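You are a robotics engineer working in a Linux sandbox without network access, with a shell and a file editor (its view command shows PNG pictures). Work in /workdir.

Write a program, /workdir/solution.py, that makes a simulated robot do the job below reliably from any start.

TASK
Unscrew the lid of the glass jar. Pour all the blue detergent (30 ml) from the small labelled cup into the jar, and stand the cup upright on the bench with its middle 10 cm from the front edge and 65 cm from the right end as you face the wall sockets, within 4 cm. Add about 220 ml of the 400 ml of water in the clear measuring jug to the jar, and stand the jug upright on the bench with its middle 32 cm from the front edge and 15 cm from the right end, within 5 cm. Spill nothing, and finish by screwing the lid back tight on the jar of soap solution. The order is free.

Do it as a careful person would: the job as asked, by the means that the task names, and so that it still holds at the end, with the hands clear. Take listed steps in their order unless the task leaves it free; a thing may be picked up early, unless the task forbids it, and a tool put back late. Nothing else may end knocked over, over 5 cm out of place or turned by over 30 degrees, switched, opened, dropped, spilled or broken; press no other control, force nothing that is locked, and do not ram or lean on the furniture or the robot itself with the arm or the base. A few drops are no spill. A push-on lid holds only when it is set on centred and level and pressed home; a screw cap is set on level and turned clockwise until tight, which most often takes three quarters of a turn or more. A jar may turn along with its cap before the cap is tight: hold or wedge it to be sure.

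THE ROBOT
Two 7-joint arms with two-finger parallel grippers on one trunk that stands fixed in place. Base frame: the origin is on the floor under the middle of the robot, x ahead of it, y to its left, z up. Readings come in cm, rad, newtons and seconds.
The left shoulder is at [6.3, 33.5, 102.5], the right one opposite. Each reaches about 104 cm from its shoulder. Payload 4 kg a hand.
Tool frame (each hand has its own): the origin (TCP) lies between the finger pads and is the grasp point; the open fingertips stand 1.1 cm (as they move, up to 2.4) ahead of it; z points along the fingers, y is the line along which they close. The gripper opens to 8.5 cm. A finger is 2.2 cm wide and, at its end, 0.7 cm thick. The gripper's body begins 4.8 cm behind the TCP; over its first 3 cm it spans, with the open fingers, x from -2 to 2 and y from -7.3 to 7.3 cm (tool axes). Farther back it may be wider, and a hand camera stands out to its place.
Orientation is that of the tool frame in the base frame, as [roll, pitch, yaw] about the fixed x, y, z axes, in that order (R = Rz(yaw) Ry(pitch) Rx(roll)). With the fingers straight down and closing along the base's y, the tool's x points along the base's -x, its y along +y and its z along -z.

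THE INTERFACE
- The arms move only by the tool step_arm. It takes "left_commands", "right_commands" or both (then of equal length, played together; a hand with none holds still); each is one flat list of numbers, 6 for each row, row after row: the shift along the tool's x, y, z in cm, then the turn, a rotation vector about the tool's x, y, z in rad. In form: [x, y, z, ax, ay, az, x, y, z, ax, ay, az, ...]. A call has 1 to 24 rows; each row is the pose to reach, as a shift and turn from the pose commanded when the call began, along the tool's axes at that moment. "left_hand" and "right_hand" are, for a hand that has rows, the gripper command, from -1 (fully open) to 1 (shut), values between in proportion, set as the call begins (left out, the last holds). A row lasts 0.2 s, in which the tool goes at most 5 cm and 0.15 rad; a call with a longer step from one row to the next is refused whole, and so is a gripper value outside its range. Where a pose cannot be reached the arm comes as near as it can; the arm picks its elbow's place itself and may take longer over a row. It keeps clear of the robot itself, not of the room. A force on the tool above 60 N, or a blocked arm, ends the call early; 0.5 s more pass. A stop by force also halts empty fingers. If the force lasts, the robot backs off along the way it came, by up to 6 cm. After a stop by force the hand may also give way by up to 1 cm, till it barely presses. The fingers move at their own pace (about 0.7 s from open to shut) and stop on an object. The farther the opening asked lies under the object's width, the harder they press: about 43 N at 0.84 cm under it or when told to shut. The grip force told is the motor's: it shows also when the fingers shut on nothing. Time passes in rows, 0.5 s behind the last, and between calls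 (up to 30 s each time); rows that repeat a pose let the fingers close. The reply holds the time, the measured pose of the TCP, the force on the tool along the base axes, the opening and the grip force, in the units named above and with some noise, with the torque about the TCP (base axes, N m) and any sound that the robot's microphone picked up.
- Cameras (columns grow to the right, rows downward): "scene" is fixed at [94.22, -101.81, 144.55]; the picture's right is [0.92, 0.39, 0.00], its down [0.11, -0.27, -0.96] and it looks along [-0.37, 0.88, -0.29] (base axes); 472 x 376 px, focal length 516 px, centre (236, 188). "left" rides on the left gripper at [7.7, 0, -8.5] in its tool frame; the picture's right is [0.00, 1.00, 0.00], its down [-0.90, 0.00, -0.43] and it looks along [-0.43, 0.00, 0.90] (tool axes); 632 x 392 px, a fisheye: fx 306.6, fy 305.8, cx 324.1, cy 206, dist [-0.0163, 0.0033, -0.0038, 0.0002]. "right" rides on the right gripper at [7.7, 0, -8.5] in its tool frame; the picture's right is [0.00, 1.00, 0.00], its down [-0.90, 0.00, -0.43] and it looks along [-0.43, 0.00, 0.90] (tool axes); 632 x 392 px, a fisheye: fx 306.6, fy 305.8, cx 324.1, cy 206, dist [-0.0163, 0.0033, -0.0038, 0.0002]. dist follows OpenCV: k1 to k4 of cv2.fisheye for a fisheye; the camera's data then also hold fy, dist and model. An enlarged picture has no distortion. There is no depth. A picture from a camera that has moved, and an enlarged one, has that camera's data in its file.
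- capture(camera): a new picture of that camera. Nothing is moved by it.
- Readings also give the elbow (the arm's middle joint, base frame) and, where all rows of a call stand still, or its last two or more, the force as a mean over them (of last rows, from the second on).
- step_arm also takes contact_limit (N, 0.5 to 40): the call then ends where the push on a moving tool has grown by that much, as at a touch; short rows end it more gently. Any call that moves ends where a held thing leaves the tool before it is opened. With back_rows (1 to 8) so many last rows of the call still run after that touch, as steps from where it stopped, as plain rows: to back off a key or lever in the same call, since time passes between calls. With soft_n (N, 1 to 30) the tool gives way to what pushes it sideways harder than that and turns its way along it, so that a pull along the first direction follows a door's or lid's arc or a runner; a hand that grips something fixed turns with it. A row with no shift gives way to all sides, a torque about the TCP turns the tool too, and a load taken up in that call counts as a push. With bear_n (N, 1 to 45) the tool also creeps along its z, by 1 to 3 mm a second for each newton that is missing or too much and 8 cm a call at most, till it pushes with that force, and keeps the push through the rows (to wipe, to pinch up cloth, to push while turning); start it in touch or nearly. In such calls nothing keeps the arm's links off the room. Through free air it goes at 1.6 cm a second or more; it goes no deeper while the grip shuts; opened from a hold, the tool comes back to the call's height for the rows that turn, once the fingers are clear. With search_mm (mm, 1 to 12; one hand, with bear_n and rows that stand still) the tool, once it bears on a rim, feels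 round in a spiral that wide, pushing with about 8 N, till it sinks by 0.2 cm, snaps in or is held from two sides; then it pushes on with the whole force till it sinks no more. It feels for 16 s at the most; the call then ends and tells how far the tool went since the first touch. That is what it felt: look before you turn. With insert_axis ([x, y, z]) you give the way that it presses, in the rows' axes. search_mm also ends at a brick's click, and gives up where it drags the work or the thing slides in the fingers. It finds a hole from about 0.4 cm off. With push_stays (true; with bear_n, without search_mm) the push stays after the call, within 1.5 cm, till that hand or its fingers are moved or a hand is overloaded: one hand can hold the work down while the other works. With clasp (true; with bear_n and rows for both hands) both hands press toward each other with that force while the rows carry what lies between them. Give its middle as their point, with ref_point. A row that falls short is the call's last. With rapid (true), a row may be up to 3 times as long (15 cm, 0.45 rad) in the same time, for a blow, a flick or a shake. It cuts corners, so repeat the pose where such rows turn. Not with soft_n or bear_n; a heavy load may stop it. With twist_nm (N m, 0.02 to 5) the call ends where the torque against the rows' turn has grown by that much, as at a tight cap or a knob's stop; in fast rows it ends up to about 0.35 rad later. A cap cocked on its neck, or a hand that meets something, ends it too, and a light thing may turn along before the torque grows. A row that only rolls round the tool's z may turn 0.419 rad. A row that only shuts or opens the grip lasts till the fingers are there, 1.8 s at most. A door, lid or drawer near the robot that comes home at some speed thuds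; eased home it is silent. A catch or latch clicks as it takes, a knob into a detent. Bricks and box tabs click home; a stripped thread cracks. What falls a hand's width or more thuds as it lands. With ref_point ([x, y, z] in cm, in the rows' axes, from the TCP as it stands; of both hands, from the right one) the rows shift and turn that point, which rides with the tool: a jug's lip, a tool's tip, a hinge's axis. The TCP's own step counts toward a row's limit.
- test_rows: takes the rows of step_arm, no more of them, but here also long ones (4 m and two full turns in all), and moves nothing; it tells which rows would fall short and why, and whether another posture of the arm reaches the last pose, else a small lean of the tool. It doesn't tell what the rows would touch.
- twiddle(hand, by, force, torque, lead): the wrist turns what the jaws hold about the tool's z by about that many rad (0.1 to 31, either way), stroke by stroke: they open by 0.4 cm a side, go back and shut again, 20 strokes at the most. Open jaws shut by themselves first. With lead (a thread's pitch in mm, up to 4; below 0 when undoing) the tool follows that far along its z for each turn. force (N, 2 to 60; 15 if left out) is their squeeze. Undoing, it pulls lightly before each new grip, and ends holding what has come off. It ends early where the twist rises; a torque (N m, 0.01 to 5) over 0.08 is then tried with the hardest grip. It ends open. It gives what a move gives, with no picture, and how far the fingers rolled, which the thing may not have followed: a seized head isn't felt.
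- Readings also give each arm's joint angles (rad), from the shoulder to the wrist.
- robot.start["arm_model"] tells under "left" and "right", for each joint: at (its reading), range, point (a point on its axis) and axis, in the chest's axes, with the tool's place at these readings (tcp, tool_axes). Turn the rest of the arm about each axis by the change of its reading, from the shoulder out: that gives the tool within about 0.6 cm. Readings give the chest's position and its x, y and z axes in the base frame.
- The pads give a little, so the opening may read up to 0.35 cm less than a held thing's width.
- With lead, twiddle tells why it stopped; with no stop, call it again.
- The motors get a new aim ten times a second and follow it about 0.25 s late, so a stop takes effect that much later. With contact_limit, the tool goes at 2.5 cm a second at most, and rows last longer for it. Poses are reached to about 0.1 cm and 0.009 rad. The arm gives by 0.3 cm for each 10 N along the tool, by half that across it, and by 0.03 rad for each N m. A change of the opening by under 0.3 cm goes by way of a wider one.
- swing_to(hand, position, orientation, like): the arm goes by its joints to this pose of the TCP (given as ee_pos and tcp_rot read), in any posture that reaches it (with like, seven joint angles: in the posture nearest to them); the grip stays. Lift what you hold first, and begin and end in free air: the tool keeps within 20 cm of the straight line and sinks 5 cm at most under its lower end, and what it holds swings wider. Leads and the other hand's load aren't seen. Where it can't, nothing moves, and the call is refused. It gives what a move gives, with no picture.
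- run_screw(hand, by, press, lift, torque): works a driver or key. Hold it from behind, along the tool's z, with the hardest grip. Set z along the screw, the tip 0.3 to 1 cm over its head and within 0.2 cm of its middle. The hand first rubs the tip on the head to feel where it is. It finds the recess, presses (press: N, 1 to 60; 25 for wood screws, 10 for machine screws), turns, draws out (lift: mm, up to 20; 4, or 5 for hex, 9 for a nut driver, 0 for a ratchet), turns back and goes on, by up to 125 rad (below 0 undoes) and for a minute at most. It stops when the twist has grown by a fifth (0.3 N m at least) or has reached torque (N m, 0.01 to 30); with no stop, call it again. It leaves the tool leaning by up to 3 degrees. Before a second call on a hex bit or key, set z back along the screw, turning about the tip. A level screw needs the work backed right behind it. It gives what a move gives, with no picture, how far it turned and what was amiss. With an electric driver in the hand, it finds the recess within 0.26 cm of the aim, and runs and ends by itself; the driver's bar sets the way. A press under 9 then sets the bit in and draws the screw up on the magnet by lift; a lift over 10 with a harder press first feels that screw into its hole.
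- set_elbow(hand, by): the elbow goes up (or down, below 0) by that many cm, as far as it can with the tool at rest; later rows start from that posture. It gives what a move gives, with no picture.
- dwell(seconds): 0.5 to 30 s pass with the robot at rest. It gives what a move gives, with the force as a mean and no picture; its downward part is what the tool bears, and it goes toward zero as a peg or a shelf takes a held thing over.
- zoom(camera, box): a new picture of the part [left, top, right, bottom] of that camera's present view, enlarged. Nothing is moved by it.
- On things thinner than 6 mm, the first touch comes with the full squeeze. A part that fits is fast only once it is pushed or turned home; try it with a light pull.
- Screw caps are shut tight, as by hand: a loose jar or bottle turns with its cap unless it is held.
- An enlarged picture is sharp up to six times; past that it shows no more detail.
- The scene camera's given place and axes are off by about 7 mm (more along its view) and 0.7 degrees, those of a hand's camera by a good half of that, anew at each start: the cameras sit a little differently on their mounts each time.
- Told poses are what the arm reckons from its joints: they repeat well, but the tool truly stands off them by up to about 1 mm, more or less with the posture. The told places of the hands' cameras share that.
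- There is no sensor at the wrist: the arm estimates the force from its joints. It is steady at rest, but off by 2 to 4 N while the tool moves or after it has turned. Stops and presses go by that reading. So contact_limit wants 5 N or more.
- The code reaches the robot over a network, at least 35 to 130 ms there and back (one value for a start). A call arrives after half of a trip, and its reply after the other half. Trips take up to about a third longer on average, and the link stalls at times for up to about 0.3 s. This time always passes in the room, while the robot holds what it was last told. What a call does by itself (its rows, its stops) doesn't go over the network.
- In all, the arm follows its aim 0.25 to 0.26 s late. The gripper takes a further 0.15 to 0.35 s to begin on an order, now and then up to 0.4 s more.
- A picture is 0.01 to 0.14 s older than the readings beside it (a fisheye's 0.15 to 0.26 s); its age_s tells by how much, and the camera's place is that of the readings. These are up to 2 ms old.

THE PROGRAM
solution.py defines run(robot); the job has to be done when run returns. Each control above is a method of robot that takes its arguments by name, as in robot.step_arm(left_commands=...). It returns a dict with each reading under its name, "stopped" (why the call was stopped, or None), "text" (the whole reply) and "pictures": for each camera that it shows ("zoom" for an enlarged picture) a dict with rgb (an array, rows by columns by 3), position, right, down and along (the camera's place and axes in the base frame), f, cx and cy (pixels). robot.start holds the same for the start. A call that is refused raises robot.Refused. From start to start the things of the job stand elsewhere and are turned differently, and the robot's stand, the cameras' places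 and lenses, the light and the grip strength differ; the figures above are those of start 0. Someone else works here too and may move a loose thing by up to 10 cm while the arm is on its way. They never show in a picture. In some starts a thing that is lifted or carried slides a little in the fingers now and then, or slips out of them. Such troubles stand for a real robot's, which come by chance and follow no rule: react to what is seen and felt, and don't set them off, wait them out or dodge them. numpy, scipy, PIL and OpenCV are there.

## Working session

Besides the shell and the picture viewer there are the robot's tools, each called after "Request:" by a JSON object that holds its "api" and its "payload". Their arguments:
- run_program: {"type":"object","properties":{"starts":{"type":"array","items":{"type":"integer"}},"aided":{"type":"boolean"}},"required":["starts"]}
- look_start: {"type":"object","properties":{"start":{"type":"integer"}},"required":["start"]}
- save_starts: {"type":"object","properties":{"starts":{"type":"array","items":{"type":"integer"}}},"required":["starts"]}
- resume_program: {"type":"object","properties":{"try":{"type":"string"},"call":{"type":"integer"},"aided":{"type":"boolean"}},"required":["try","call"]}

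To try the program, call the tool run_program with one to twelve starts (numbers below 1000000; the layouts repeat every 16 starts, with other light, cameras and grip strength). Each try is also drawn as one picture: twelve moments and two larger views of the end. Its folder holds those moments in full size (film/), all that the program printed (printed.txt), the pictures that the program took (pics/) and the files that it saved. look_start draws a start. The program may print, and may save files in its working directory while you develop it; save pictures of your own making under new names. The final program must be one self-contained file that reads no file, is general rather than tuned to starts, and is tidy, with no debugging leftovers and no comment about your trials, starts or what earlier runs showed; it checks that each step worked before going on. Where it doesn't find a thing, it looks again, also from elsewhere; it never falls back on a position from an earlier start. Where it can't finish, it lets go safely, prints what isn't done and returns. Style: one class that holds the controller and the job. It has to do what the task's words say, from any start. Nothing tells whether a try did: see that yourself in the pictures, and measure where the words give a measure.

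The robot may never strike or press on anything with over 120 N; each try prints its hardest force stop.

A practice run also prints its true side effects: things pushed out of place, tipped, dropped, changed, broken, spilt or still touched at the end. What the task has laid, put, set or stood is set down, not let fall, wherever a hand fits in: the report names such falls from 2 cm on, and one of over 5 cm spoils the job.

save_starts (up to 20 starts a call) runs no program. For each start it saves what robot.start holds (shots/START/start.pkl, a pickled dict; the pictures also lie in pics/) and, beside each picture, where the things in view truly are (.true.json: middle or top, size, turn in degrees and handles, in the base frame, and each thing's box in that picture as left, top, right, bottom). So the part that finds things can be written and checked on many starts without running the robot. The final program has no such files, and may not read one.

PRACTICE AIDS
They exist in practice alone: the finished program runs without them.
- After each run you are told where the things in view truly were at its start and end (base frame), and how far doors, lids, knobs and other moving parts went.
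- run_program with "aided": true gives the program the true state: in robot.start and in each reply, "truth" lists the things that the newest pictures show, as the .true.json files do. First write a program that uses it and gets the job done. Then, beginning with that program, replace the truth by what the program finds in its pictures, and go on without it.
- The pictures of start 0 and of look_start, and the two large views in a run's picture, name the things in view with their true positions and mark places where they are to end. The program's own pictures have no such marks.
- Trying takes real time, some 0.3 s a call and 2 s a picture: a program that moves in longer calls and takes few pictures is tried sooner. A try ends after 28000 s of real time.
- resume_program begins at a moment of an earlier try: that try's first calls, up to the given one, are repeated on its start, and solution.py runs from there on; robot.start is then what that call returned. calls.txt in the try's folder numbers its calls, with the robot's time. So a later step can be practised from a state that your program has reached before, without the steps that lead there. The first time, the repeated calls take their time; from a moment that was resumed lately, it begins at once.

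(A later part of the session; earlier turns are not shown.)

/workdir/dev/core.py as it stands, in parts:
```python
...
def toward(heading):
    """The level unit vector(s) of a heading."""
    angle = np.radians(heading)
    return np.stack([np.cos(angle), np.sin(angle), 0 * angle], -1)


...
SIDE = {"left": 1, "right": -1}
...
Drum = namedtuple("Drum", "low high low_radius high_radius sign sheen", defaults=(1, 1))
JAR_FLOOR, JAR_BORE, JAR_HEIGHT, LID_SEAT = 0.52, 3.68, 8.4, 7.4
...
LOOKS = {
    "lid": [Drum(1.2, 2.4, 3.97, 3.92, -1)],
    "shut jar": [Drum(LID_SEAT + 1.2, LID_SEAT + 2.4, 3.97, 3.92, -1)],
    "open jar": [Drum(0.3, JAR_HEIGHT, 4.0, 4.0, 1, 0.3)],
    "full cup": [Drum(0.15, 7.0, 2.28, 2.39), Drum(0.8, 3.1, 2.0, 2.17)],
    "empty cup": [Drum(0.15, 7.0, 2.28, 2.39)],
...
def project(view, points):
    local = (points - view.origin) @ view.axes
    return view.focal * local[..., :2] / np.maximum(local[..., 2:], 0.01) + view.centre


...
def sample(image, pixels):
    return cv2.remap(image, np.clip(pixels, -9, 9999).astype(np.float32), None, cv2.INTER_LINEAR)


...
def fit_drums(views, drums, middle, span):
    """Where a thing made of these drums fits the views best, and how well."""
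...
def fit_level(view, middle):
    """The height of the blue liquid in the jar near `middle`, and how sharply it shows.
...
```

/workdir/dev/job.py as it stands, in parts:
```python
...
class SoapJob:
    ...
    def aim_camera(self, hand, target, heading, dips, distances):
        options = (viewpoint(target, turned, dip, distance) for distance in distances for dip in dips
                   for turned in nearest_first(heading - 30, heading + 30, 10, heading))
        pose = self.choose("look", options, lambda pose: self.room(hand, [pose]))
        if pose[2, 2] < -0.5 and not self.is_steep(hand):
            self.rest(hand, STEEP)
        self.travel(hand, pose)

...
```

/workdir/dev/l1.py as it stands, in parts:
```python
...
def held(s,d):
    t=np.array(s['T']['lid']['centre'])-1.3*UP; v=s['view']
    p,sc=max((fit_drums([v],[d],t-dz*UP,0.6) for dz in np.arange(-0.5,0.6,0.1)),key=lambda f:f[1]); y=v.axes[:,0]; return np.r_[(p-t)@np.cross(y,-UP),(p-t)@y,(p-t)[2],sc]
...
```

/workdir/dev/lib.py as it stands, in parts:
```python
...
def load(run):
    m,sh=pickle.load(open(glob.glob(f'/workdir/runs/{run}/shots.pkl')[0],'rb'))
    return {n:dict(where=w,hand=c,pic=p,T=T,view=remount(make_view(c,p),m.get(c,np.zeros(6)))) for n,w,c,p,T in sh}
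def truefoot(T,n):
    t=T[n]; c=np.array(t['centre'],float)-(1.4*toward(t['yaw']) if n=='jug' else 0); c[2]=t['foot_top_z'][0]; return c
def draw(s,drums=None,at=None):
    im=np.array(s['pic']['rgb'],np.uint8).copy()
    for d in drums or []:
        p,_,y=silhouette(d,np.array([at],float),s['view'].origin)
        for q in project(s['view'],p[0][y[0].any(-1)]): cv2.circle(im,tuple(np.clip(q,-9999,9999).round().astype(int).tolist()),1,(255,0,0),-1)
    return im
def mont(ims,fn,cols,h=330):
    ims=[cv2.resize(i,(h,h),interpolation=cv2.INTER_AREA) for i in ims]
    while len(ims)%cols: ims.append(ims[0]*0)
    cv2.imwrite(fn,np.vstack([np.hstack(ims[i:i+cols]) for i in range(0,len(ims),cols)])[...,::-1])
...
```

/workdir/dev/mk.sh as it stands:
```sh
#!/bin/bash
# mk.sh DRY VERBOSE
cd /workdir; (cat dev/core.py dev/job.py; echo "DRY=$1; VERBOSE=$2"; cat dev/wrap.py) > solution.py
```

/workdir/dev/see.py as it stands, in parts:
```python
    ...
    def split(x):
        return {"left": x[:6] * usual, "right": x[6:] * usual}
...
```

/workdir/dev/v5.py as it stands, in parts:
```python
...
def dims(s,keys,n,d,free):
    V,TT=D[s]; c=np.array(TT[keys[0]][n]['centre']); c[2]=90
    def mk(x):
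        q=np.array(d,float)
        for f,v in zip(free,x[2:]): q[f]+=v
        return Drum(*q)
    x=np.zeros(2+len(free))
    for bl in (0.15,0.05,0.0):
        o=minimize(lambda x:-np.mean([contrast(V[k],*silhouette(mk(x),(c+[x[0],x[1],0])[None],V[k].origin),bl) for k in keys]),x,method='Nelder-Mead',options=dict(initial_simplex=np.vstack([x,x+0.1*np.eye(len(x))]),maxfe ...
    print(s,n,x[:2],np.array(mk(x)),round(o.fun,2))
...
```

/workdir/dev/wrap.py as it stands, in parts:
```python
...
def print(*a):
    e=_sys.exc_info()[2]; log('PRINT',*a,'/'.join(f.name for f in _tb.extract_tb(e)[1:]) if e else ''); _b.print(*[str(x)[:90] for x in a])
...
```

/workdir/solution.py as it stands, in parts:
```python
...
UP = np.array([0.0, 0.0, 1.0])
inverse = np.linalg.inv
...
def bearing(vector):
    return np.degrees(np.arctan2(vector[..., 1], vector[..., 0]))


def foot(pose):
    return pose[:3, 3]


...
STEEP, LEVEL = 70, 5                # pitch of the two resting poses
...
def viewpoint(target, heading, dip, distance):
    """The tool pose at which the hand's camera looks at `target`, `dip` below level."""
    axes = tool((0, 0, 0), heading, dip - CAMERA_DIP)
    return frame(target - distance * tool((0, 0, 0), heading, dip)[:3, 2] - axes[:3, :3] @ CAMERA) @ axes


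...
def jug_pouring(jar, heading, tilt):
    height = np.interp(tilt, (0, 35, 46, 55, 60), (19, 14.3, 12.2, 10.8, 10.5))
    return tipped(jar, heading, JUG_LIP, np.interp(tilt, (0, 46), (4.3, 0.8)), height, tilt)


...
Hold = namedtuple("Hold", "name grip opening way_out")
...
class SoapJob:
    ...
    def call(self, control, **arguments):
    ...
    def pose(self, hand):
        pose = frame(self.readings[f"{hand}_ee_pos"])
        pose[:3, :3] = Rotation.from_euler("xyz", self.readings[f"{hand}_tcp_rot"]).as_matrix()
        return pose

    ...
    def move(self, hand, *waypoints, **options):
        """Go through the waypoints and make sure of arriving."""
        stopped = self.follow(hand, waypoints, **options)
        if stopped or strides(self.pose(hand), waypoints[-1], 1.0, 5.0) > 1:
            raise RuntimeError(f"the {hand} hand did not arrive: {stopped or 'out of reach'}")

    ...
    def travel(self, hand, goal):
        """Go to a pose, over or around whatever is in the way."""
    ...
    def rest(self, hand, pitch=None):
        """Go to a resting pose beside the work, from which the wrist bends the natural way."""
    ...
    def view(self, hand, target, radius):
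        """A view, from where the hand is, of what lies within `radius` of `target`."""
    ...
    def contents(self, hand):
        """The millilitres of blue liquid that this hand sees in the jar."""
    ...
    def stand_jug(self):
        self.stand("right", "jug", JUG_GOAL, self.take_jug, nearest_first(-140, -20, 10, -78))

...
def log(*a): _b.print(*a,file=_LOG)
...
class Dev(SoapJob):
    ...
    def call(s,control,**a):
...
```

```bash
cd /workdir/dev; cat > t1.py <<'E'
exec(open('lib.py').read())
ims=[]
for d in sorted(glob.glob('/workdir/runs/02[34]*')):
    run=d.split('/')[-1]; S=load(run); lv=None
    for n,s in S.items():
        if 'jar' not in s['T']: continue
        f=truefoot(s['T'],'jar')
        if 'contents' in s['where']: lv,sh=fit_level(s['view'],f)
        if 'shut_jar' in s['where'] and ('confirm' in s['where'] or 'hold_jar' in s['where']) and 'unscrew' not in s['where']:
            D=[Drum(JAR_FLOOR,lv,JAR_BORE,JAR_BORE)]
            p,sc=fit_drums([s['view']],D,f,4); p2,sc2=fit_drums([s['view']],LOOKS['open jar'],f,1); 
            print(run,n,s['hand'],round(lv,2),(p-f)[:2],round(sc,2),(p2-f)[:2],round(sc2,2),'level here',np.array(fit_level(s['view'],f)),s['view'].origin-f)
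            if run[-3:] in('157','142') and n<300: ims.append(draw(s,D+LOOKS['open jar'],f))
mont(ims,'m.png',3,500)
E
python3 t1.py
```

```text
023_start120 352 left 6.64 [-0.37 -0.05] 0.71 [ 0.67 -0.31] 0.68 level here [6.24 0.48] [-13.43   4.82  21.73]
023_start120 355 left 6.64 [-0.91  0.17] 0.53 [ 0.77 -0.25] 0.58 level here [6.2  0.33] [-13.41   4.9   13.67]
023_start120 361 right 6.64 [ 0.33 -0.11] 0.77 [ 0.01 -0.47] 0.65 level here [6.3  0.38] [ 6.93  2.14 22.92]
023_start140 228 left 6.58 [-0.39  0.11] 0.75 [ 1.21 -0.19] 0.66 level here [6.22 0.46] [-14.43   2.63  21.81]
023_start140 231 left 6.58 [-0.13 -0.21] 0.5 [ 1.19 -0.19] 0.73 level here [6.12 0.21] [-14.47   2.54  13.82]
023_start140 237 right 6.58 [0.09 0.25] 0.72 [-0.35 -0.27] 0.61 level here [6.14 0.39] [ 6.24  3.27 22.75]
023_start141 215 left 6.84 [-0.33  0.07] 0.73 [ 0.75 -0.19] 0.63 level here [6.48 0.44] [-12.82   4.9   21.75]
023_start141 218 left 6.84 [-0.59  0.33] 0.5 [ 0.65 -0.09] 0.7 level here [6.42 0.32] [-12.91   4.82  13.72]
023_start141 226 left 6.84 [-0.13  0.09] 0.82 [ 0.63 -0.25] 0.6 level here [6.44 0.43] [-10.14   8.06  32.33]
023_start141 239 right 6.84 [0.51 0.05] 0.73 [ 0.17 -0.43] 0.6 level here [6.4  0.35] [ 6.38  3.66 23.32]
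024_start142 213 left 6.48 [-0.59  0.17] 0.74 [-0.09 -0.01] 0.74 level here [6.08 0.44] [-14.14   5.28  21.76]
024_start142 216 left 6.48 [-0.79  0.33] 0.55 [-0.13 -0.01] 0.73 level here [6.04 0.31] [-14.18   5.21  13.78]
024_start142 224 left 6.48 [-0.39  0.17] 0.83 [ 0.05 -0.11] 0.65 level here [6.6 0.4] [-10.26   9.44  33.1 ]
024_start142 237 right 6.48 [0.13 0.05] 0.74 [-0.21 -0.45] 0.54 level here [6.4  0.15] [ 7.16  3.01 23.68]
024_start147 211 left 6.24 [0.09 0.11] 0.83 [0.21 0.03] 0.74 level here [6.14 0.44] [-13.26   4.96  22.04]
024_start147 214 left 6.24 [0.03 0.09] 0.82 [ 0.67 -0.31] 0.61 level here [6.1  0.37] [-13.27   5.09  14.11]
024_start147 220 right 6.24 [0.05 0.13] 0.79 [-0.01  0.11] 0.53 level here [6.34 0.17] [ 6.9   2.93 23.76]
024_start157 236 left 6.34 [-0.39  0.11] 0.73 [ 0.13 -0.05] 0.66 level here [5.96 0.47] [-13.86   4.92  22.06]
024_start157 239 left 6.34 [-0.07  0.09] 0.58 [ 0.15 -0.03] 0.72 level here [5.9 0.3] [-13.81   4.9   14.05]
024_start157 245 right 6.34 [0.43 0.07] 0.74 [ 0.09 -0.05] 0.5 level here [3.62 0.28] [ 7.63  2.61 23.34]
024_start157 341 left 6.34 [-0.39  0.05] 0.75 [ 0.69 -0.23] 0.63 level here [5.96 0.48] [-14.31   2.66  22.14]
024_start157 344 left 6.34 [-0.09  0.07] 0.57 [0.71 0.03] 0.63 level here [5.9  0.32] [-14.43   2.75  13.99]
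024_start157 350 right 6.34 [0.39 0.11] 0.75 [ 0.11 -0.33] 0.55 level here [6.24 0.27] [ 6.96  3.95 23.24]
```

View /workdir/dev/m.png

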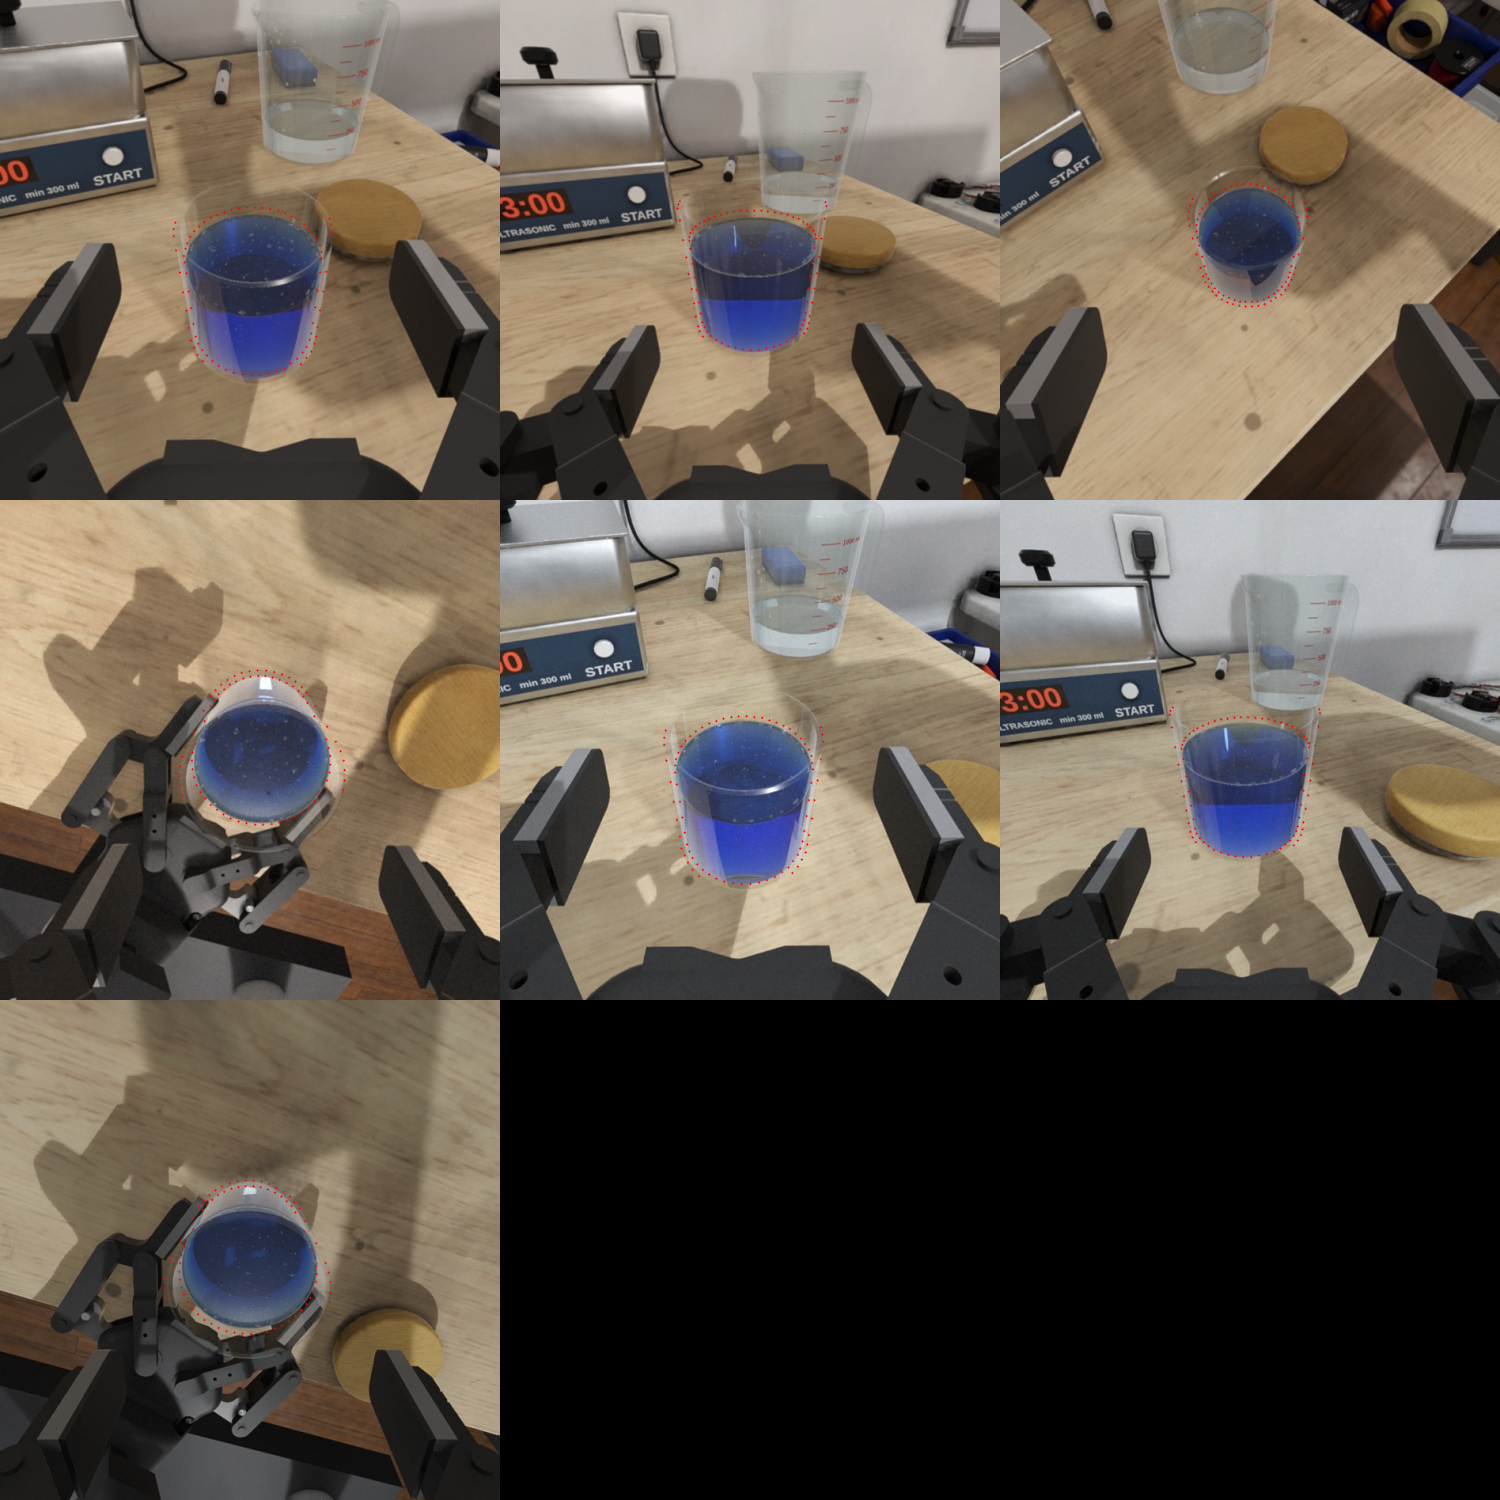

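```bash
cd /workdir; cat dev/x1.py | head -30; sed -n 203,222p runs/024_start157/calls.txt | cut -c1-100; ls runs/024_start157/*.pkl; grep -n -E "level|  tilt " runs/024_start157/log.txt | cut -c1-60 | tail -12
```

```text
def run(robot):
    np.set_printoptions(precision=2,suppress=True)
    robot.start.setdefault('pictures',{})
    j=SoapJob(robot); out=open('log.txt','w',buffering=1); k=[0]
    call=j.call
    def c(control,**a):
        r=call(control,**a)
        t=[t for t in r.get('truth') or [] if t['name']=='lid']
        if control!='zoom': print(control[:5],{x:y for x,y in a.items() if 'comm' not in x},r['clock'],r['right_ee_pos'][2],r['right_contact_force'],r.get('heard'),(r['stopped'] or '')[8:16],t and (t[0]['centre'],t[0]['foot_top_z'],t[0]['tilt'],t[0]['yaw']),file=out)
        return r
    j.call=c
    def pic(tag):
        j.call('dwell',seconds=1.5); k[0]+=1; print('PIC',k[0],tag,file=out)
        cv2.imwrite(f'z{k[0]}.png',np.array(j.call('zoom',camera='left',box=[184,100,464,300])['pictures']['zoom']['rgb'],np.uint8)[...,::-1])
    above=j.pose('right'); above=tool((above[0,3],above[1,3],104),-60,90)
    def press(n,hold=6):
        j.move('right',above); j.set_opening('right',0)
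        j.follow('right',[raised(above,-2.5)],stride=0.1,contact_limit=5)
        if n: j.follow('right',[j.pose('right')]*hold,bear_n=n)
        j.follow('right',[raised(j.pose('right'),2)]); pic(f'pressed {n}')
    def tug():
        j.move('right',above); j.set_opening('right',OPEN); j.move('right',raised(above,-4.1),stride=1); j.set_opening('right',0)
        j.follow('right',[raised(j.pose('right'),0.6)],stride=0.1); j.follow('right',[raised(j.pose('right'),-0.55)],stride=0.1); j.set_opening('right',OPEN); j.move('right',above); pic('tugged')
    pic('popped'); press(0); press(14); press(28); tug(); press(45); tug()
203 302.2 s step_arm
204 303.3 s dwell
205 303.4 s zoom
206 308.6 s step_arm
207 310.0 s step_arm
208 311.1 s dwell
209 311.2 s zoom
210 316.4 s step_arm
211 317.8 s step_arm
212 318.9 s dwell
213 318.9 s zoom
214 324.0 s step_arm
215 324.1 s test_rows
216 326.7 s step_arm
217 330.8 s step_arm
218 332.0 s step_arm
219 335.2 s step_arm
220 335.3 s test_rows
221 338.9 s step_arm
222 341.9 s step_arm
runs/024_start157/shots.pkl
runs/024_start157/state0.pkl
runs/024_start157/state130.pkl
runs/024_start157/state145.pkl
runs/024_start157/state214.pkl
runs/024_start157/state227.pkl
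runs/024_start157/state30.pkl
runs/024_start157/state381.pkl
runs/024_start157/state97.pkl
31:   level [1.32 0.73]
39:   level [1.22 0.72]
49:201   tilt 50.7 water 0 1.03 [0.3, -0.2, -7.5] 51
50:202   tilt 61.6 water 0 1.03 [1.1, -2.4, -7.4] 62
51:203   tilt 53.6 water 0 1.03 [0.2, -1.8, -6.4] 54
52:   level [3.86 0.56]
53:206   tilt 64.5 water 112 1.03 [-0.8, -1.2, -7.0] 65
54:207   tilt 56.5 water 112 1.03 [-0.4, -1.1, -5.4] 57
55:   level [5.76 0.57]
56:210   tilt 65.8 water 193 1.03 [0.0, -1.6, -5.4] 65
57:211   tilt 57.8 water 193 1.03 [-0.1, -1.4, -5.6] 58
58:   level [6.34 0.55]
```

```bash
cd /workdir/dev; cat > t1.py <<'E'
exec(open('lib.py').read())
ims=[]
for run in ('024_start147','024_start157'):
    S=load(run)
    for n,s in S.items():
        if 'pour_stages' in s['where'] and s['hand']=='left':
            f=truefoot(s['T'],'jar'); lv,sh=fit_level(s['view'],f); print(run,n,lv,sh)
            im=draw(s); h=im.shape[0]; ims.append(im[h//5:-h//5,h//5:-h//5])
mont(ims,'m.png',3,480)
E
python3 t1.py
```

```text
024_start147 180 3.780000000000003 0.6312788
024_start147 184 5.440000000000005 0.5518201
024_start147 188 6.2400000000000055 0.48802558
024_start157 205 3.880000000000003 0.56420684
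024_start157 209 5.740000000000004 0.56815827
024_start157 213 6.340000000000005 0.5557377
```

View /workdir/dev/m.png

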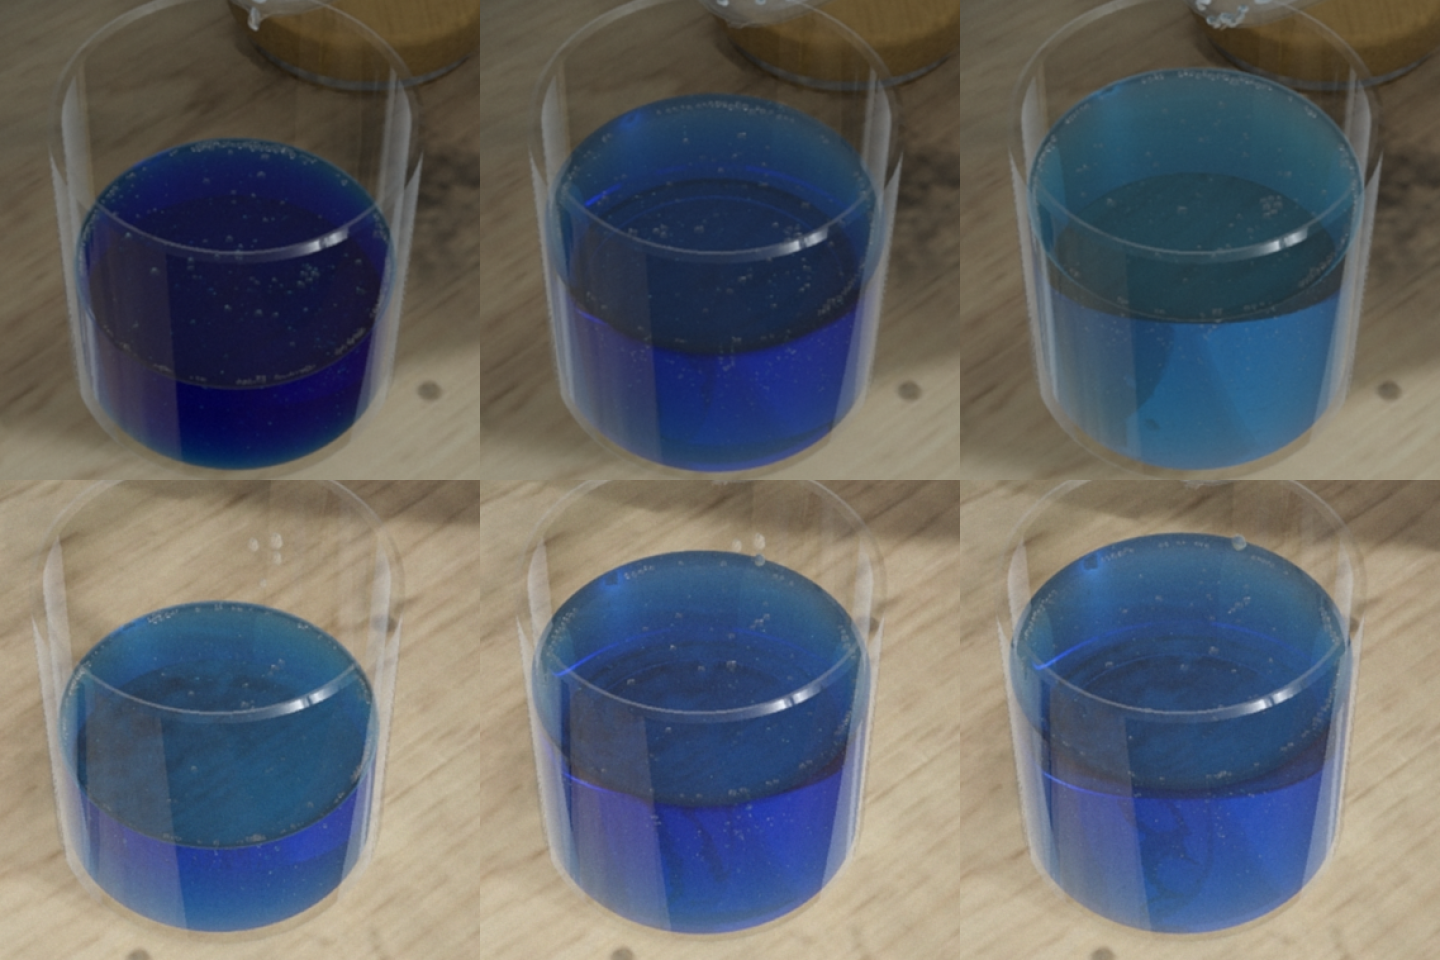

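```bash
cd /workdir; cat > dev/res.py <<'E'
def restore(robot,fn):
    robot.start.setdefault('pictures',{})
    j=Dev(robot); st=_pickle.loads(bytes.fromhex(STATE)); st.pop('step')
    st['held']={h:Hold(*x) for h,x in st['held'].items()}; st['looks']={k:[Drum(*d) for d in v] for k,v in st['looks'].items()}
    for l in st['lenses'].values(): l['rgb']=np.zeros(l['rgb'],np.uint8)
    j.__dict__.update(st); return j
def run(robot):
    j=restore(robot,None)
    try: experiment(j)
    finally: log('END',j.readings['clock'],int(_time.time()-_T0),j.corner,j.lid_tight); _pickle.dump((j.mounts,j.shots),open('shots.pkl','wb'))
E
cat > dev/mkres.sh <<'E'
#!/bin/bash
# mkres.sh runs/NNN_startX/stateN.pkl dev/experiment.py   (defines experiment(j))
cd /workdir; dev/mk.sh 0 1; python3 -c "
import pickle,sys
st=pickle.load(open('$1','rb'))
for l in st['lenses'].values(): l['rgb']=l['rgb'].shape
print('STATE=%r'%pickle.dumps(st).hex())" >> solution.py; cat dev/res.py $2 >> solution.py
E
chmod +x dev/mkres.sh; cat > dev/x2.py <<'E'
def experiment(j):
    for wait in (0,1,2,4,8,15):
        if wait: j.call('dwell',seconds=wait)
        log(j.readings['clock'],j.contents('left'))
    hold=j.held['right']; side=bearing(-(j.pose('right')@inverse(hold.grip))[:3,2]); jar=j.things['jar']
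    j.move('right',*[jug_pouring(jar,side,t)@hold.grip for t in np.linspace(57,0,22)])
    log(j.readings['clock'],j.contents('left'))
    j.stand_jug(); j.rest('right')
    log(j.readings['clock'],j.contents('left'))
    j.rest('left',LEVEL); j.rest('right',LEVEL)
    j.travel('left',viewpoint(foot(jar)+6*UP,-30,18,24)); j.view('left',foot(jar)+4*UP,6)
    jug=foot(j.things['jug'])
    for h in (20,45):
        try:
            j.travel('right',viewpoint(jug+3*UP,h,20,28)); j.view('right',jug+4*UP,7)
        except RuntimeError as e: log(e)
E
dev/mkres.sh runs/024_start157/state214.pkl dev/x2.py
```

```text
(no output)
```

Request:
{"api": "resume_program", "payload": {"try": "024_start157", "call": 211, "aided": true}}

```text
start 157: the program crashed; ended at 397 s after 40 calls; force stops 0; side effects: none; picture: runs/025_start157/film.png
truly, at the start (base frame, cm): coin jar middle [55.5, -4.0, 94.2], turned 146.0 degrees; detergent cup middle [58.3, 23.2, 93.5], turned 79.0 degrees; measuring jug middle [60.3, -22.3, 97.2], turned -67.0 degrees; lid middle [55.5, -4.0, 98.7], turned 146.0 degrees; spray bottle trigger middle [68.3, 24.5, 112.5], turned to -0.0 degrees (shut 0.0, open 20.0); spray bottle middle [72.0, 24.5, 103.5], turned 0.0 degrees
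truly, at the end (base frame, cm): coin jar middle [55.2, -4.0, 94.2], turned 155.0 degrees; detergent cup middle [54.7, 32.1, 93.5], turned 79.0 degrees; measuring jug middle [77.0, -19.3, 97.2], turned -80.0 degrees; spray bottle trigger middle [68.3, 24.5, 112.5], turned to -0.0 degrees (shut 0.0, open 20.0); spray bottle middle [72.0, 24.5, 103.5], turned 0.0 degrees; test stand speed knob middle [71.2, 36.5, 93.9], turned to 0.0 degrees (shut 0.0, open 270.0); test stand run key middle [71.7, 43.1, 94.3], slid to -0.0 (shut 0.0, open 0.3); test flywheel middle [80.0, 44.0, 100.0], turned to -0.0 degrees (shut 0.0, open 360.0); sponge middle [57.1, 55.0, 91.6]; lid middle [50.1, -17.0, 91.3], turned 108.0 degrees; motor test stand middle [80.0, 44.0, 94.2], turned -90.0 degrees; bath lid middle [80.0, 8.0, 105.0], turned -90.0 degrees
truly, parts that move: spray bottle trigger turns from 0 (shut) to 20 (open) degrees: -0 at the start, -0 to -0 on the way, -0 at the end; test stand speed knob turns from 0 (shut) to 270 (open) degrees: 0 at the start, 0 to 0 on the way, 0 at the end; bath start key slides from 0 (shut) to 3 (open) mm: -0 at the start, -0 to -0 on the way, -0 at the end; test stand run key slides from 0 (shut) to 3 (open) mm: -0 at the start, -0 to -0 on the way, -0 at the end; test flywheel turns from 0 (shut) to 360 (open) degrees: -0 at the start, -0 to -0 on the way, -0 at the end; right side bench drawer slides from 0 (shut) to 415 (open) mm: 0 at the start, 0 to 0 on the way, 0 at the end; kitchen scale tare button slides from 0 (shut) to 2 (open) mm: -0 at the start, -0 to -0 on the way, -0 at the end
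Traceback (most recent call last):
  File "solution.py", line 1241, in run
    try: experiment(j)
         ~~~~~~~~~~^^^
  File "solution.py", line 1253, in experiment
    j.travel('left',viewpoint(foot(jar)+6*UP,-30,18,24)); j.view('left',foot(jar)+4*UP,6)
    ~~~~~~~~^^^^^^^^^^^^^^^^^^^^^^^^^^^^^^^^^^^^^^^^^^^^
  File "solution.py", line 598, in travel
    raise RuntimeError(f"the {hand} hand finds no free way")
RuntimeError: the left hand finds no free way
```

```bash
cd /workdir; cut -c1-120 runs/025_start157/log.txt | paste - - | head -14; python3 - <<'E'
s=open('dev/x2.py').read()
s=s[:s.index("    j.travel('left'")]+'''    for hand,name,dip,z in (('left','jar',22,6),('left','jar',35,6),('right','jug',25,3),('right','jug',35,3)):
        p=foot(j.things[name])
        try:
            j.aim_camera(hand,p+z*UP,-30*SIDE[hand],(dip,dip+5,dip+10),(22,18,26)); j.view(hand,p+4*UP,7); log(j.n,name)
        except RuntimeError as e: log(e)
'''
open('dev/x2.py','w').write(s)
E
dev/mkres.sh runs/024_start157/state214.pkl dev/x2.py
```

```text
   level [6.36 0.57]	317.8 248.46107341553082
   level [6.04 0.52]	320.6 234.846768022899
   level [6.04 0.51]	324.5 234.846768022899
   level [6.04 0.51]	330.3 234.846768022899
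   level [6.02 0.5 ]	340.1 233.99587393585952
   level [6.02 0.52]	356.9 233.99587393585952
   level [6.02 0.53]	363.1 233.99587393585952
236   hold jug seen [0. 0. 0.] err [ 0.11 -0.09 -0.12] tilt 2 0	247   find jug right [ 76.74 -17.87] [-0.02  0.05] [0.75] (array([-79.5,   0.5]), -80.0)
   level [6.02 0.54]	390.3 233.99587393585952
END 397.3 1052 [ 44.75 -33.    90.  ] False	
```

Request:
{"api": "resume_program", "payload": {"try": "024_start157", "call": 211, "aided": true}}

```text
start 157: the program ran to its end; ended at 416 s after 56 calls; force stops 0; side effects: none; picture: runs/026_start157/film.png
truly, at the start (base frame, cm): coin jar middle [55.5, -4.0, 94.2], turned 146.0 degrees; detergent cup middle [58.3, 23.2, 93.5], turned 79.0 degrees; measuring jug middle [60.3, -22.3, 97.2], turned -67.0 degrees; lid middle [55.5, -4.0, 98.7], turned 146.0 degrees; spray bottle trigger middle [68.3, 24.5, 112.5], turned to -0.0 degrees (shut 0.0, open 20.0); spray bottle middle [72.0, 24.5, 103.5], turned 0.0 degrees
truly, at the end (base frame, cm): coin jar middle [55.2, -4.0, 94.2], turned 155.0 degrees; detergent cup middle [54.7, 32.1, 93.5], turned 79.0 degrees; side bench top top [77.1, 42.0, 90.0], turned -90.0 degrees; measuring jug middle [77.0, -19.3, 97.2], turned -80.0 degrees; lid middle [50.1, -17.0, 91.3], turned 108.0 degrees; bath start key middle [73.2, 2.5, 94.6], slid to -0.0 (shut 0.0, open 0.3); board eraser middle [96.0, -25.0, 91.4], turned -10.0 degrees; marker pen middle [96.0, -14.0, 90.9], turned -20.0 degrees; right side bench drawer middle [64.4, 9.1, 77.8], slid to 0.0 (shut 0.0, open 41.5); ultrasonic bath middle [80.0, 8.0, 96.8], turned -90.0 degrees; bath lid middle [80.0, 8.0, 105.0], turned -90.0 degrees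; spray bottle trigger middle [68.3, 24.5, 112.5], turned to -0.0 degrees (shut 0.0, open 20.0); spray bottle middle [72.0, 24.5, 103.5], turned 0.0 degrees; bath cord middle [100.7, -3.3, 93.6]
truly, parts that move: spray bottle trigger turns from 0 (shut) to 20 (open) degrees: -0 at the start, -0 to -0 on the way, -0 at the end; bath start key slides from 0 (shut) to 3 (open) mm: -0 at the start, -0 to -0 on the way, -0 at the end; right side bench drawer slides from 0 (shut) to 415 (open) mm: 0 at the start, 0 to 0 on the way, 0 at the end; test stand speed knob turns from 0 (shut) to 270 (open) degrees: 0 at the start, 0 to 0 on the way, 0 at the end; test stand run key slides from 0 (shut) to 3 (open) mm: -0 at the start, -0 to -0 on the way, -0 at the end; test flywheel turns from 0 (shut) to 360 (open) degrees: -0 at the start, -0 to -0 on the way, -0 at the end
```

```bash
cd /workdir/dev; tail -6 ../runs/026_start157/log.txt | cut -c1-100; cat > t1.py <<'E'
exec(open('lib.py').read())
ims=[]
S=load('026_start157'); ns=list(S)
for n in ns[:2]+ns[-4:]:
    s=S[n]; ims.append(draw(s)); print(n,s['hand'],s['view'].origin,ims[-1].shape)
mont(ims,'m.png',3,500)
E
python3 t1.py
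```

```text
390.5 233.99587393585952
258 jar
262 jar
266 jug
270 jug
END 415.4 193 [ 44.75 -33.    90.  ] False
216 left [ 33.44  14.17 127.8 ] (632, 632, 3)
219 left [ 33.44  14.17 127.8 ] (632, 632, 3)
258 left [ 34.7   -0.52 104.37] (632, 632, 3)
262 left [ 37.2   -1.08 108.81] (632, 632, 3)
266 right [ 59.69 -27.96 103.03] (632, 632, 3)
270 right [ 61.14 -27.11 105.36] (632, 632, 3)
```

View /workdir/dev/m.png

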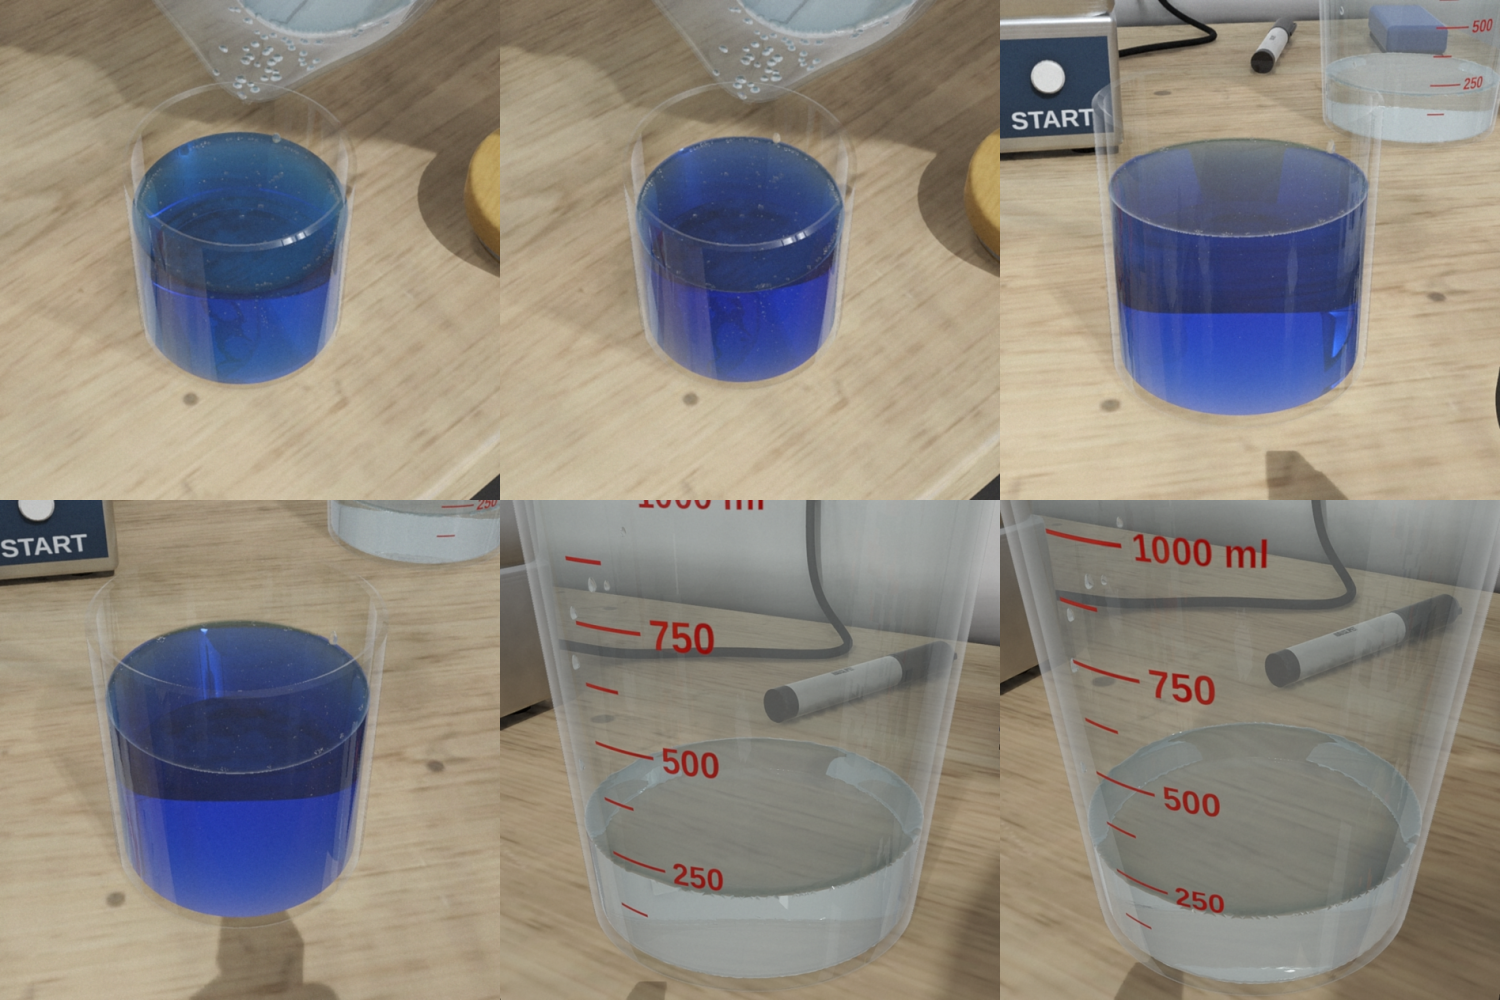

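```bash
cd /workdir/dev; cat > t1.py <<'E'
exec(open('lib.py').read())
S=load('026_start157')
ims=[]
def unwrap(s,f,rf,angs,zs):
    P=f+rf(zs)[:,None,None]*toward(angs)[None]+zs[:,None,None]*UP
    return cv2.remap(np.array(s['pic']['rgb'],np.uint8),project(s['view'],P).astype(np.float32),None,cv2.INTER_CUBIC)
zs=np.arange(8.5,-0.5,-0.0125)
for n,name,rf in((266,'jug',lambda z:4.75+.07*z+.15),(266,'jug',lambda z:4.72+.07*z),(258,'jar',lambda z:3.62+0*z),(262,'jar',lambda z:3.62+0*z)):
    s=S[n]; f=truefoot(s['T'],name); b=bearing(s['view'].origin-f)
    im=unwrap(s,f,rf,b+np.linspace(-90,270 if len(ims) else 0,380),zs)
    for z in range(0,9):
        y=int(round((8.5-z)/.0125)); im[y,::4]=(255,255,0); cv2.putText(im,str(z),(2,y),0,.5,(255,255,0))
    if not ims:
        red=(im[...,0].astype(int)-im[...,1])[:,195:205].mean(1)
        from scipy.signal import find_peaks; print('marks',zs[find_peaks(red,height=40,distance=40)[0]])
    ims.append(im)
cv2.imwrite('m.png',np.hstack(ims)[...,::-1])
# free fit of the top ellipse
from scipy.optimize import minimize
def ring(s,x):
    a=np.arange(0,360,3); return project(s['view'],x[:3]+x[3]*toward(a))
for ns,name,z0,r0 in(((258,262),'jar',6.0,3.6),((266,270),'jug',3.1,4.9)):
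    f=truefoot(S[ns[0]]['T'],name)
    G=[]
    for n in ns:
        im=cv2.GaussianBlur(np.log(np.array(S[n]['pic']['rgb'],np.float32)+20),(0,0),1.5); g=np.sqrt((np.gradient(im,axis=0)**2+np.gradient(im,axis=1)**2).sum(-1)); G.append(np.sqrt(g).astype(np.float32))
    for k,n in enumerate(ns):
        best=min((minimize(lambda x:-sample(G[k],ring(S[n],np.r_[x[:2],z0+dz,x[2]])[None]).mean(),[*f[:2],r0],method='Nelder-Mead',options=dict(initial_simplex=np.r_[f[:2],r0]+np.r_[np.zeros((1,3)),.1*np.eye(3)])).update(dz=dz) or 0,) for dz in [0]) if 0 else None
        R=[]
        for dz in np.arange(-.3,.31,.05):
            r=minimize(lambda x:-sample(G[k],ring(S[n],np.r_[x[:2],z0+dz,x[2]])[None]).mean(),[*f[:2],r0],method='Nelder-Mead',options=dict(initial_simplex=np.r_[f[:2],r0]+np.r_[np.zeros((1,3)),.1*np.eye(3)]))
            R.append((z0+dz,*(r.x[:2]-f[:2]),r.x[2],-10*r.fun))
        R=np.array(R); print(n,name); print(R[np.argsort(np.hypot(R[:,1],R[:,2]))[:3]])
E
python3 t1.py
```

```text
marks []
258 jar
[[5.7  0.   0.   3.6  0.  ]
 [5.75 0.   0.   3.6  0.  ]
 [5.8  0.   0.   3.6  0.  ]]
262 jar
[[5.7  0.   0.   3.6  0.  ]
 [5.75 0.   0.   3.6  0.  ]
 [5.8  0.   0.   3.6  0.  ]]
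266 jug
[[2.8  0.   0.   4.9  0.  ]
 [2.85 0.   0.   4.9  0.  ]
 [2.9  0.   0.   4.9  0.  ]]
270 jug
[[2.8  0.   0.   4.9  0.  ]
 [2.85 0.   0.   4.9  0.  ]
 [2.9  0.   0.   4.9  0.  ]]
```

View /workdir/dev/m.png

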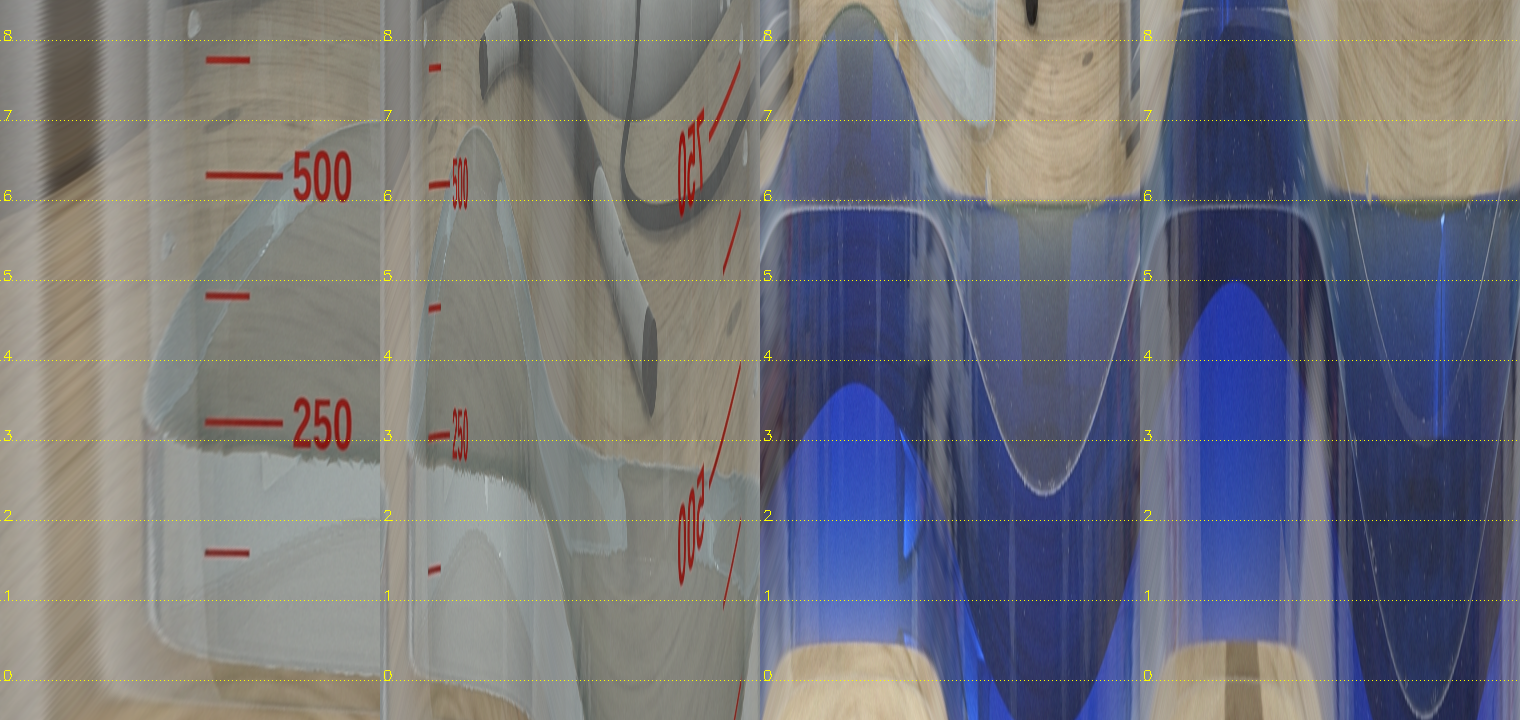

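```bash
cd /workdir/dev; cat > t1.py <<'E'
exec(open('lib.py').read())
for d in sorted(glob.glob('/workdir/runs/02[34]*')):
    run=d.split('/')[-1]; S=load(run); lv=None; out=[]
    for n,s in S.items():
        if 'jar' not in s['T']: continue
        f=truefoot(s['T'],'jar')
        if 'shut_jar' in s['where'] and ('confirm' in s['where'] or 'hold_jar' in s['where']) and 'unscrew' not in s['where']:
            if lv is None: lv=fit_level(s['view'],f)[0]+.07
            D=[Drum(JAR_FLOOR,lv,JAR_BORE,JAR_BORE)]
            p,sc=fit_drums([s['view']],D,f,4); out.append(f"{s['hand'][0]}{(p-f)[:2]}{sc:.2f}")
            if s['hand']=='right':
                p,sc=fit_drums([s['view']],[Drum(lv-.01,lv,3.62,3.62)],f,4); out.append(f"top{(p-f)[:2]}{sc:.2f}")
    print(run,*out)
E
python3 t1.py; cd ..; for d in runs/02[0-4]*; do awk '/STEP shut_jar/{f=1} f&&/there jar right/{j=$0} f&&/hold lid/{sub(/.*there jar right/,"",j); h=$0; sub(/.*err/,"",h); printf "%s | %s | %s", FILENAME, j, h; p=1} p&&/heard/{printf " %s:%s",$3,$4} END{if(p)print ""}' $d/log.txt | sed 's/runs.//;s/.log.txt//;s/shut_jar.//g' | cut -c1-170; done
```

```text
023_start120 l[ 0.01 -0.17]0.88 l[-0.01 -0.17]0.86 r[ 0.19 -0.15]0.85 top[ 0.15 -0.23]0.83
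023_start140 l[-0.03  0.05]0.87 l[-0.17  0.05]0.65 r[-0.17  0.11]0.82 top[-0.09  0.15]0.83
023_start141 l[ 0.03 -0.01]0.85 l[-0.03 -0.01]0.85 l[ 0.11 -0.07]0.83 r[ 0.29 -0.07]0.80 top[ 0.33 -0.05]0.85
023_start142
024_start142 l[-0.21  0.05]0.86 l[-0.25  0.01]0.87 l[-0.19 -0.03]0.81 r[-0.09 -0.07]0.77 top[-0.23 -0.05]0.83
024_start147 l[0.11 0.11]0.83 l[0.07 0.09]0.83 r[0.03 0.13]0.80 top[-0.01  0.09]0.84
024_start152
024_start157 l[-0.01 -0.01]0.87 l[-0.05  0.03]0.87 r[ 0.19 -0.01]0.77 top[ 0.07 -0.15]0.81 l[-0.01  0.01]0.86 l[-0.07 -0.01]0.87 r[0.21 0.03]0.78 top[0.21 0.07]0.83
021_start120 |  [ 0.16 -0.11] 0.89 |  [ 0.04 -0.02 -0.2 ] tilt 0 0.82 snap:screw_on pop:screw_on/let_go/set_opening snap:press_home
021_start128 |  [-0.05  0.03] 0.85 |  [-0.1   0.03 -0.11] tilt 0 0.69 snap:screw_on
021_start132 |  [-0.08  0.18] 0.86 |  [-0.15  0.18 -0.32] tilt 0 0.8 snap:screw_on
021_start133 |  [0.08 0.16] 0.85 |  [-0.09  0.19 -0.35] tilt 0 0.83 snap:screw_on
021_start134 |  [-0.12  0.05] 0.86 |  [-0.22  0.03 -0.2 ] tilt 0 0.82 snap:screw_on
021_start137 |  [ 0.05 -0.08] 0.88 |  [ 0.03  0.04 -0.17] tilt 0 0.7 snap:screw_on
021_start138 |  [-0.18  0.08] 0.86 |  [-0.26  0.11 -0.29] tilt 1 0.8 snap:screw_on
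021_start139 |  [ 0.05 -0.06] 0.8 |  [-0.06 -0.13 -0.18] tilt 0 0.86 snap:screw_on
023_start120 |  [ 0.31 -0.11] 0.77 |  [0.25 0.01 0.01] tilt 0 0.84 snap:press_home
023_start140 |  [0.09 0.24] 0.72 |  [-0.11  0.17 -0.03] tilt 0 0.85 snap:screw_on
023_start141 |  [0.53 0.06] 0.73 |  [ 0.24  0.03 -0.04] tilt 0 0.81 snap:screw_on
024_start142 |  [0.11 0.05] 0.74 |  [ 0.07 -0.1   0.3 ] tilt 0 0.74 snap:screw_on
024_start147 |  [0.04 0.13] 0.79 |  [-0.01  0.13 -0.12] tilt 0 0.85 snap:screw_on
024_start157 |  [0.42 0.07] 0.74 |  [ 0.07  0.03 -0.1 ] tilt 0 0.85runs/024_start157/log.txt |  [0.18 0.27] 0.57 |  [ 0.2  -0.04 -0.29] tilt 14 0.53runs/024_start157/log.
```

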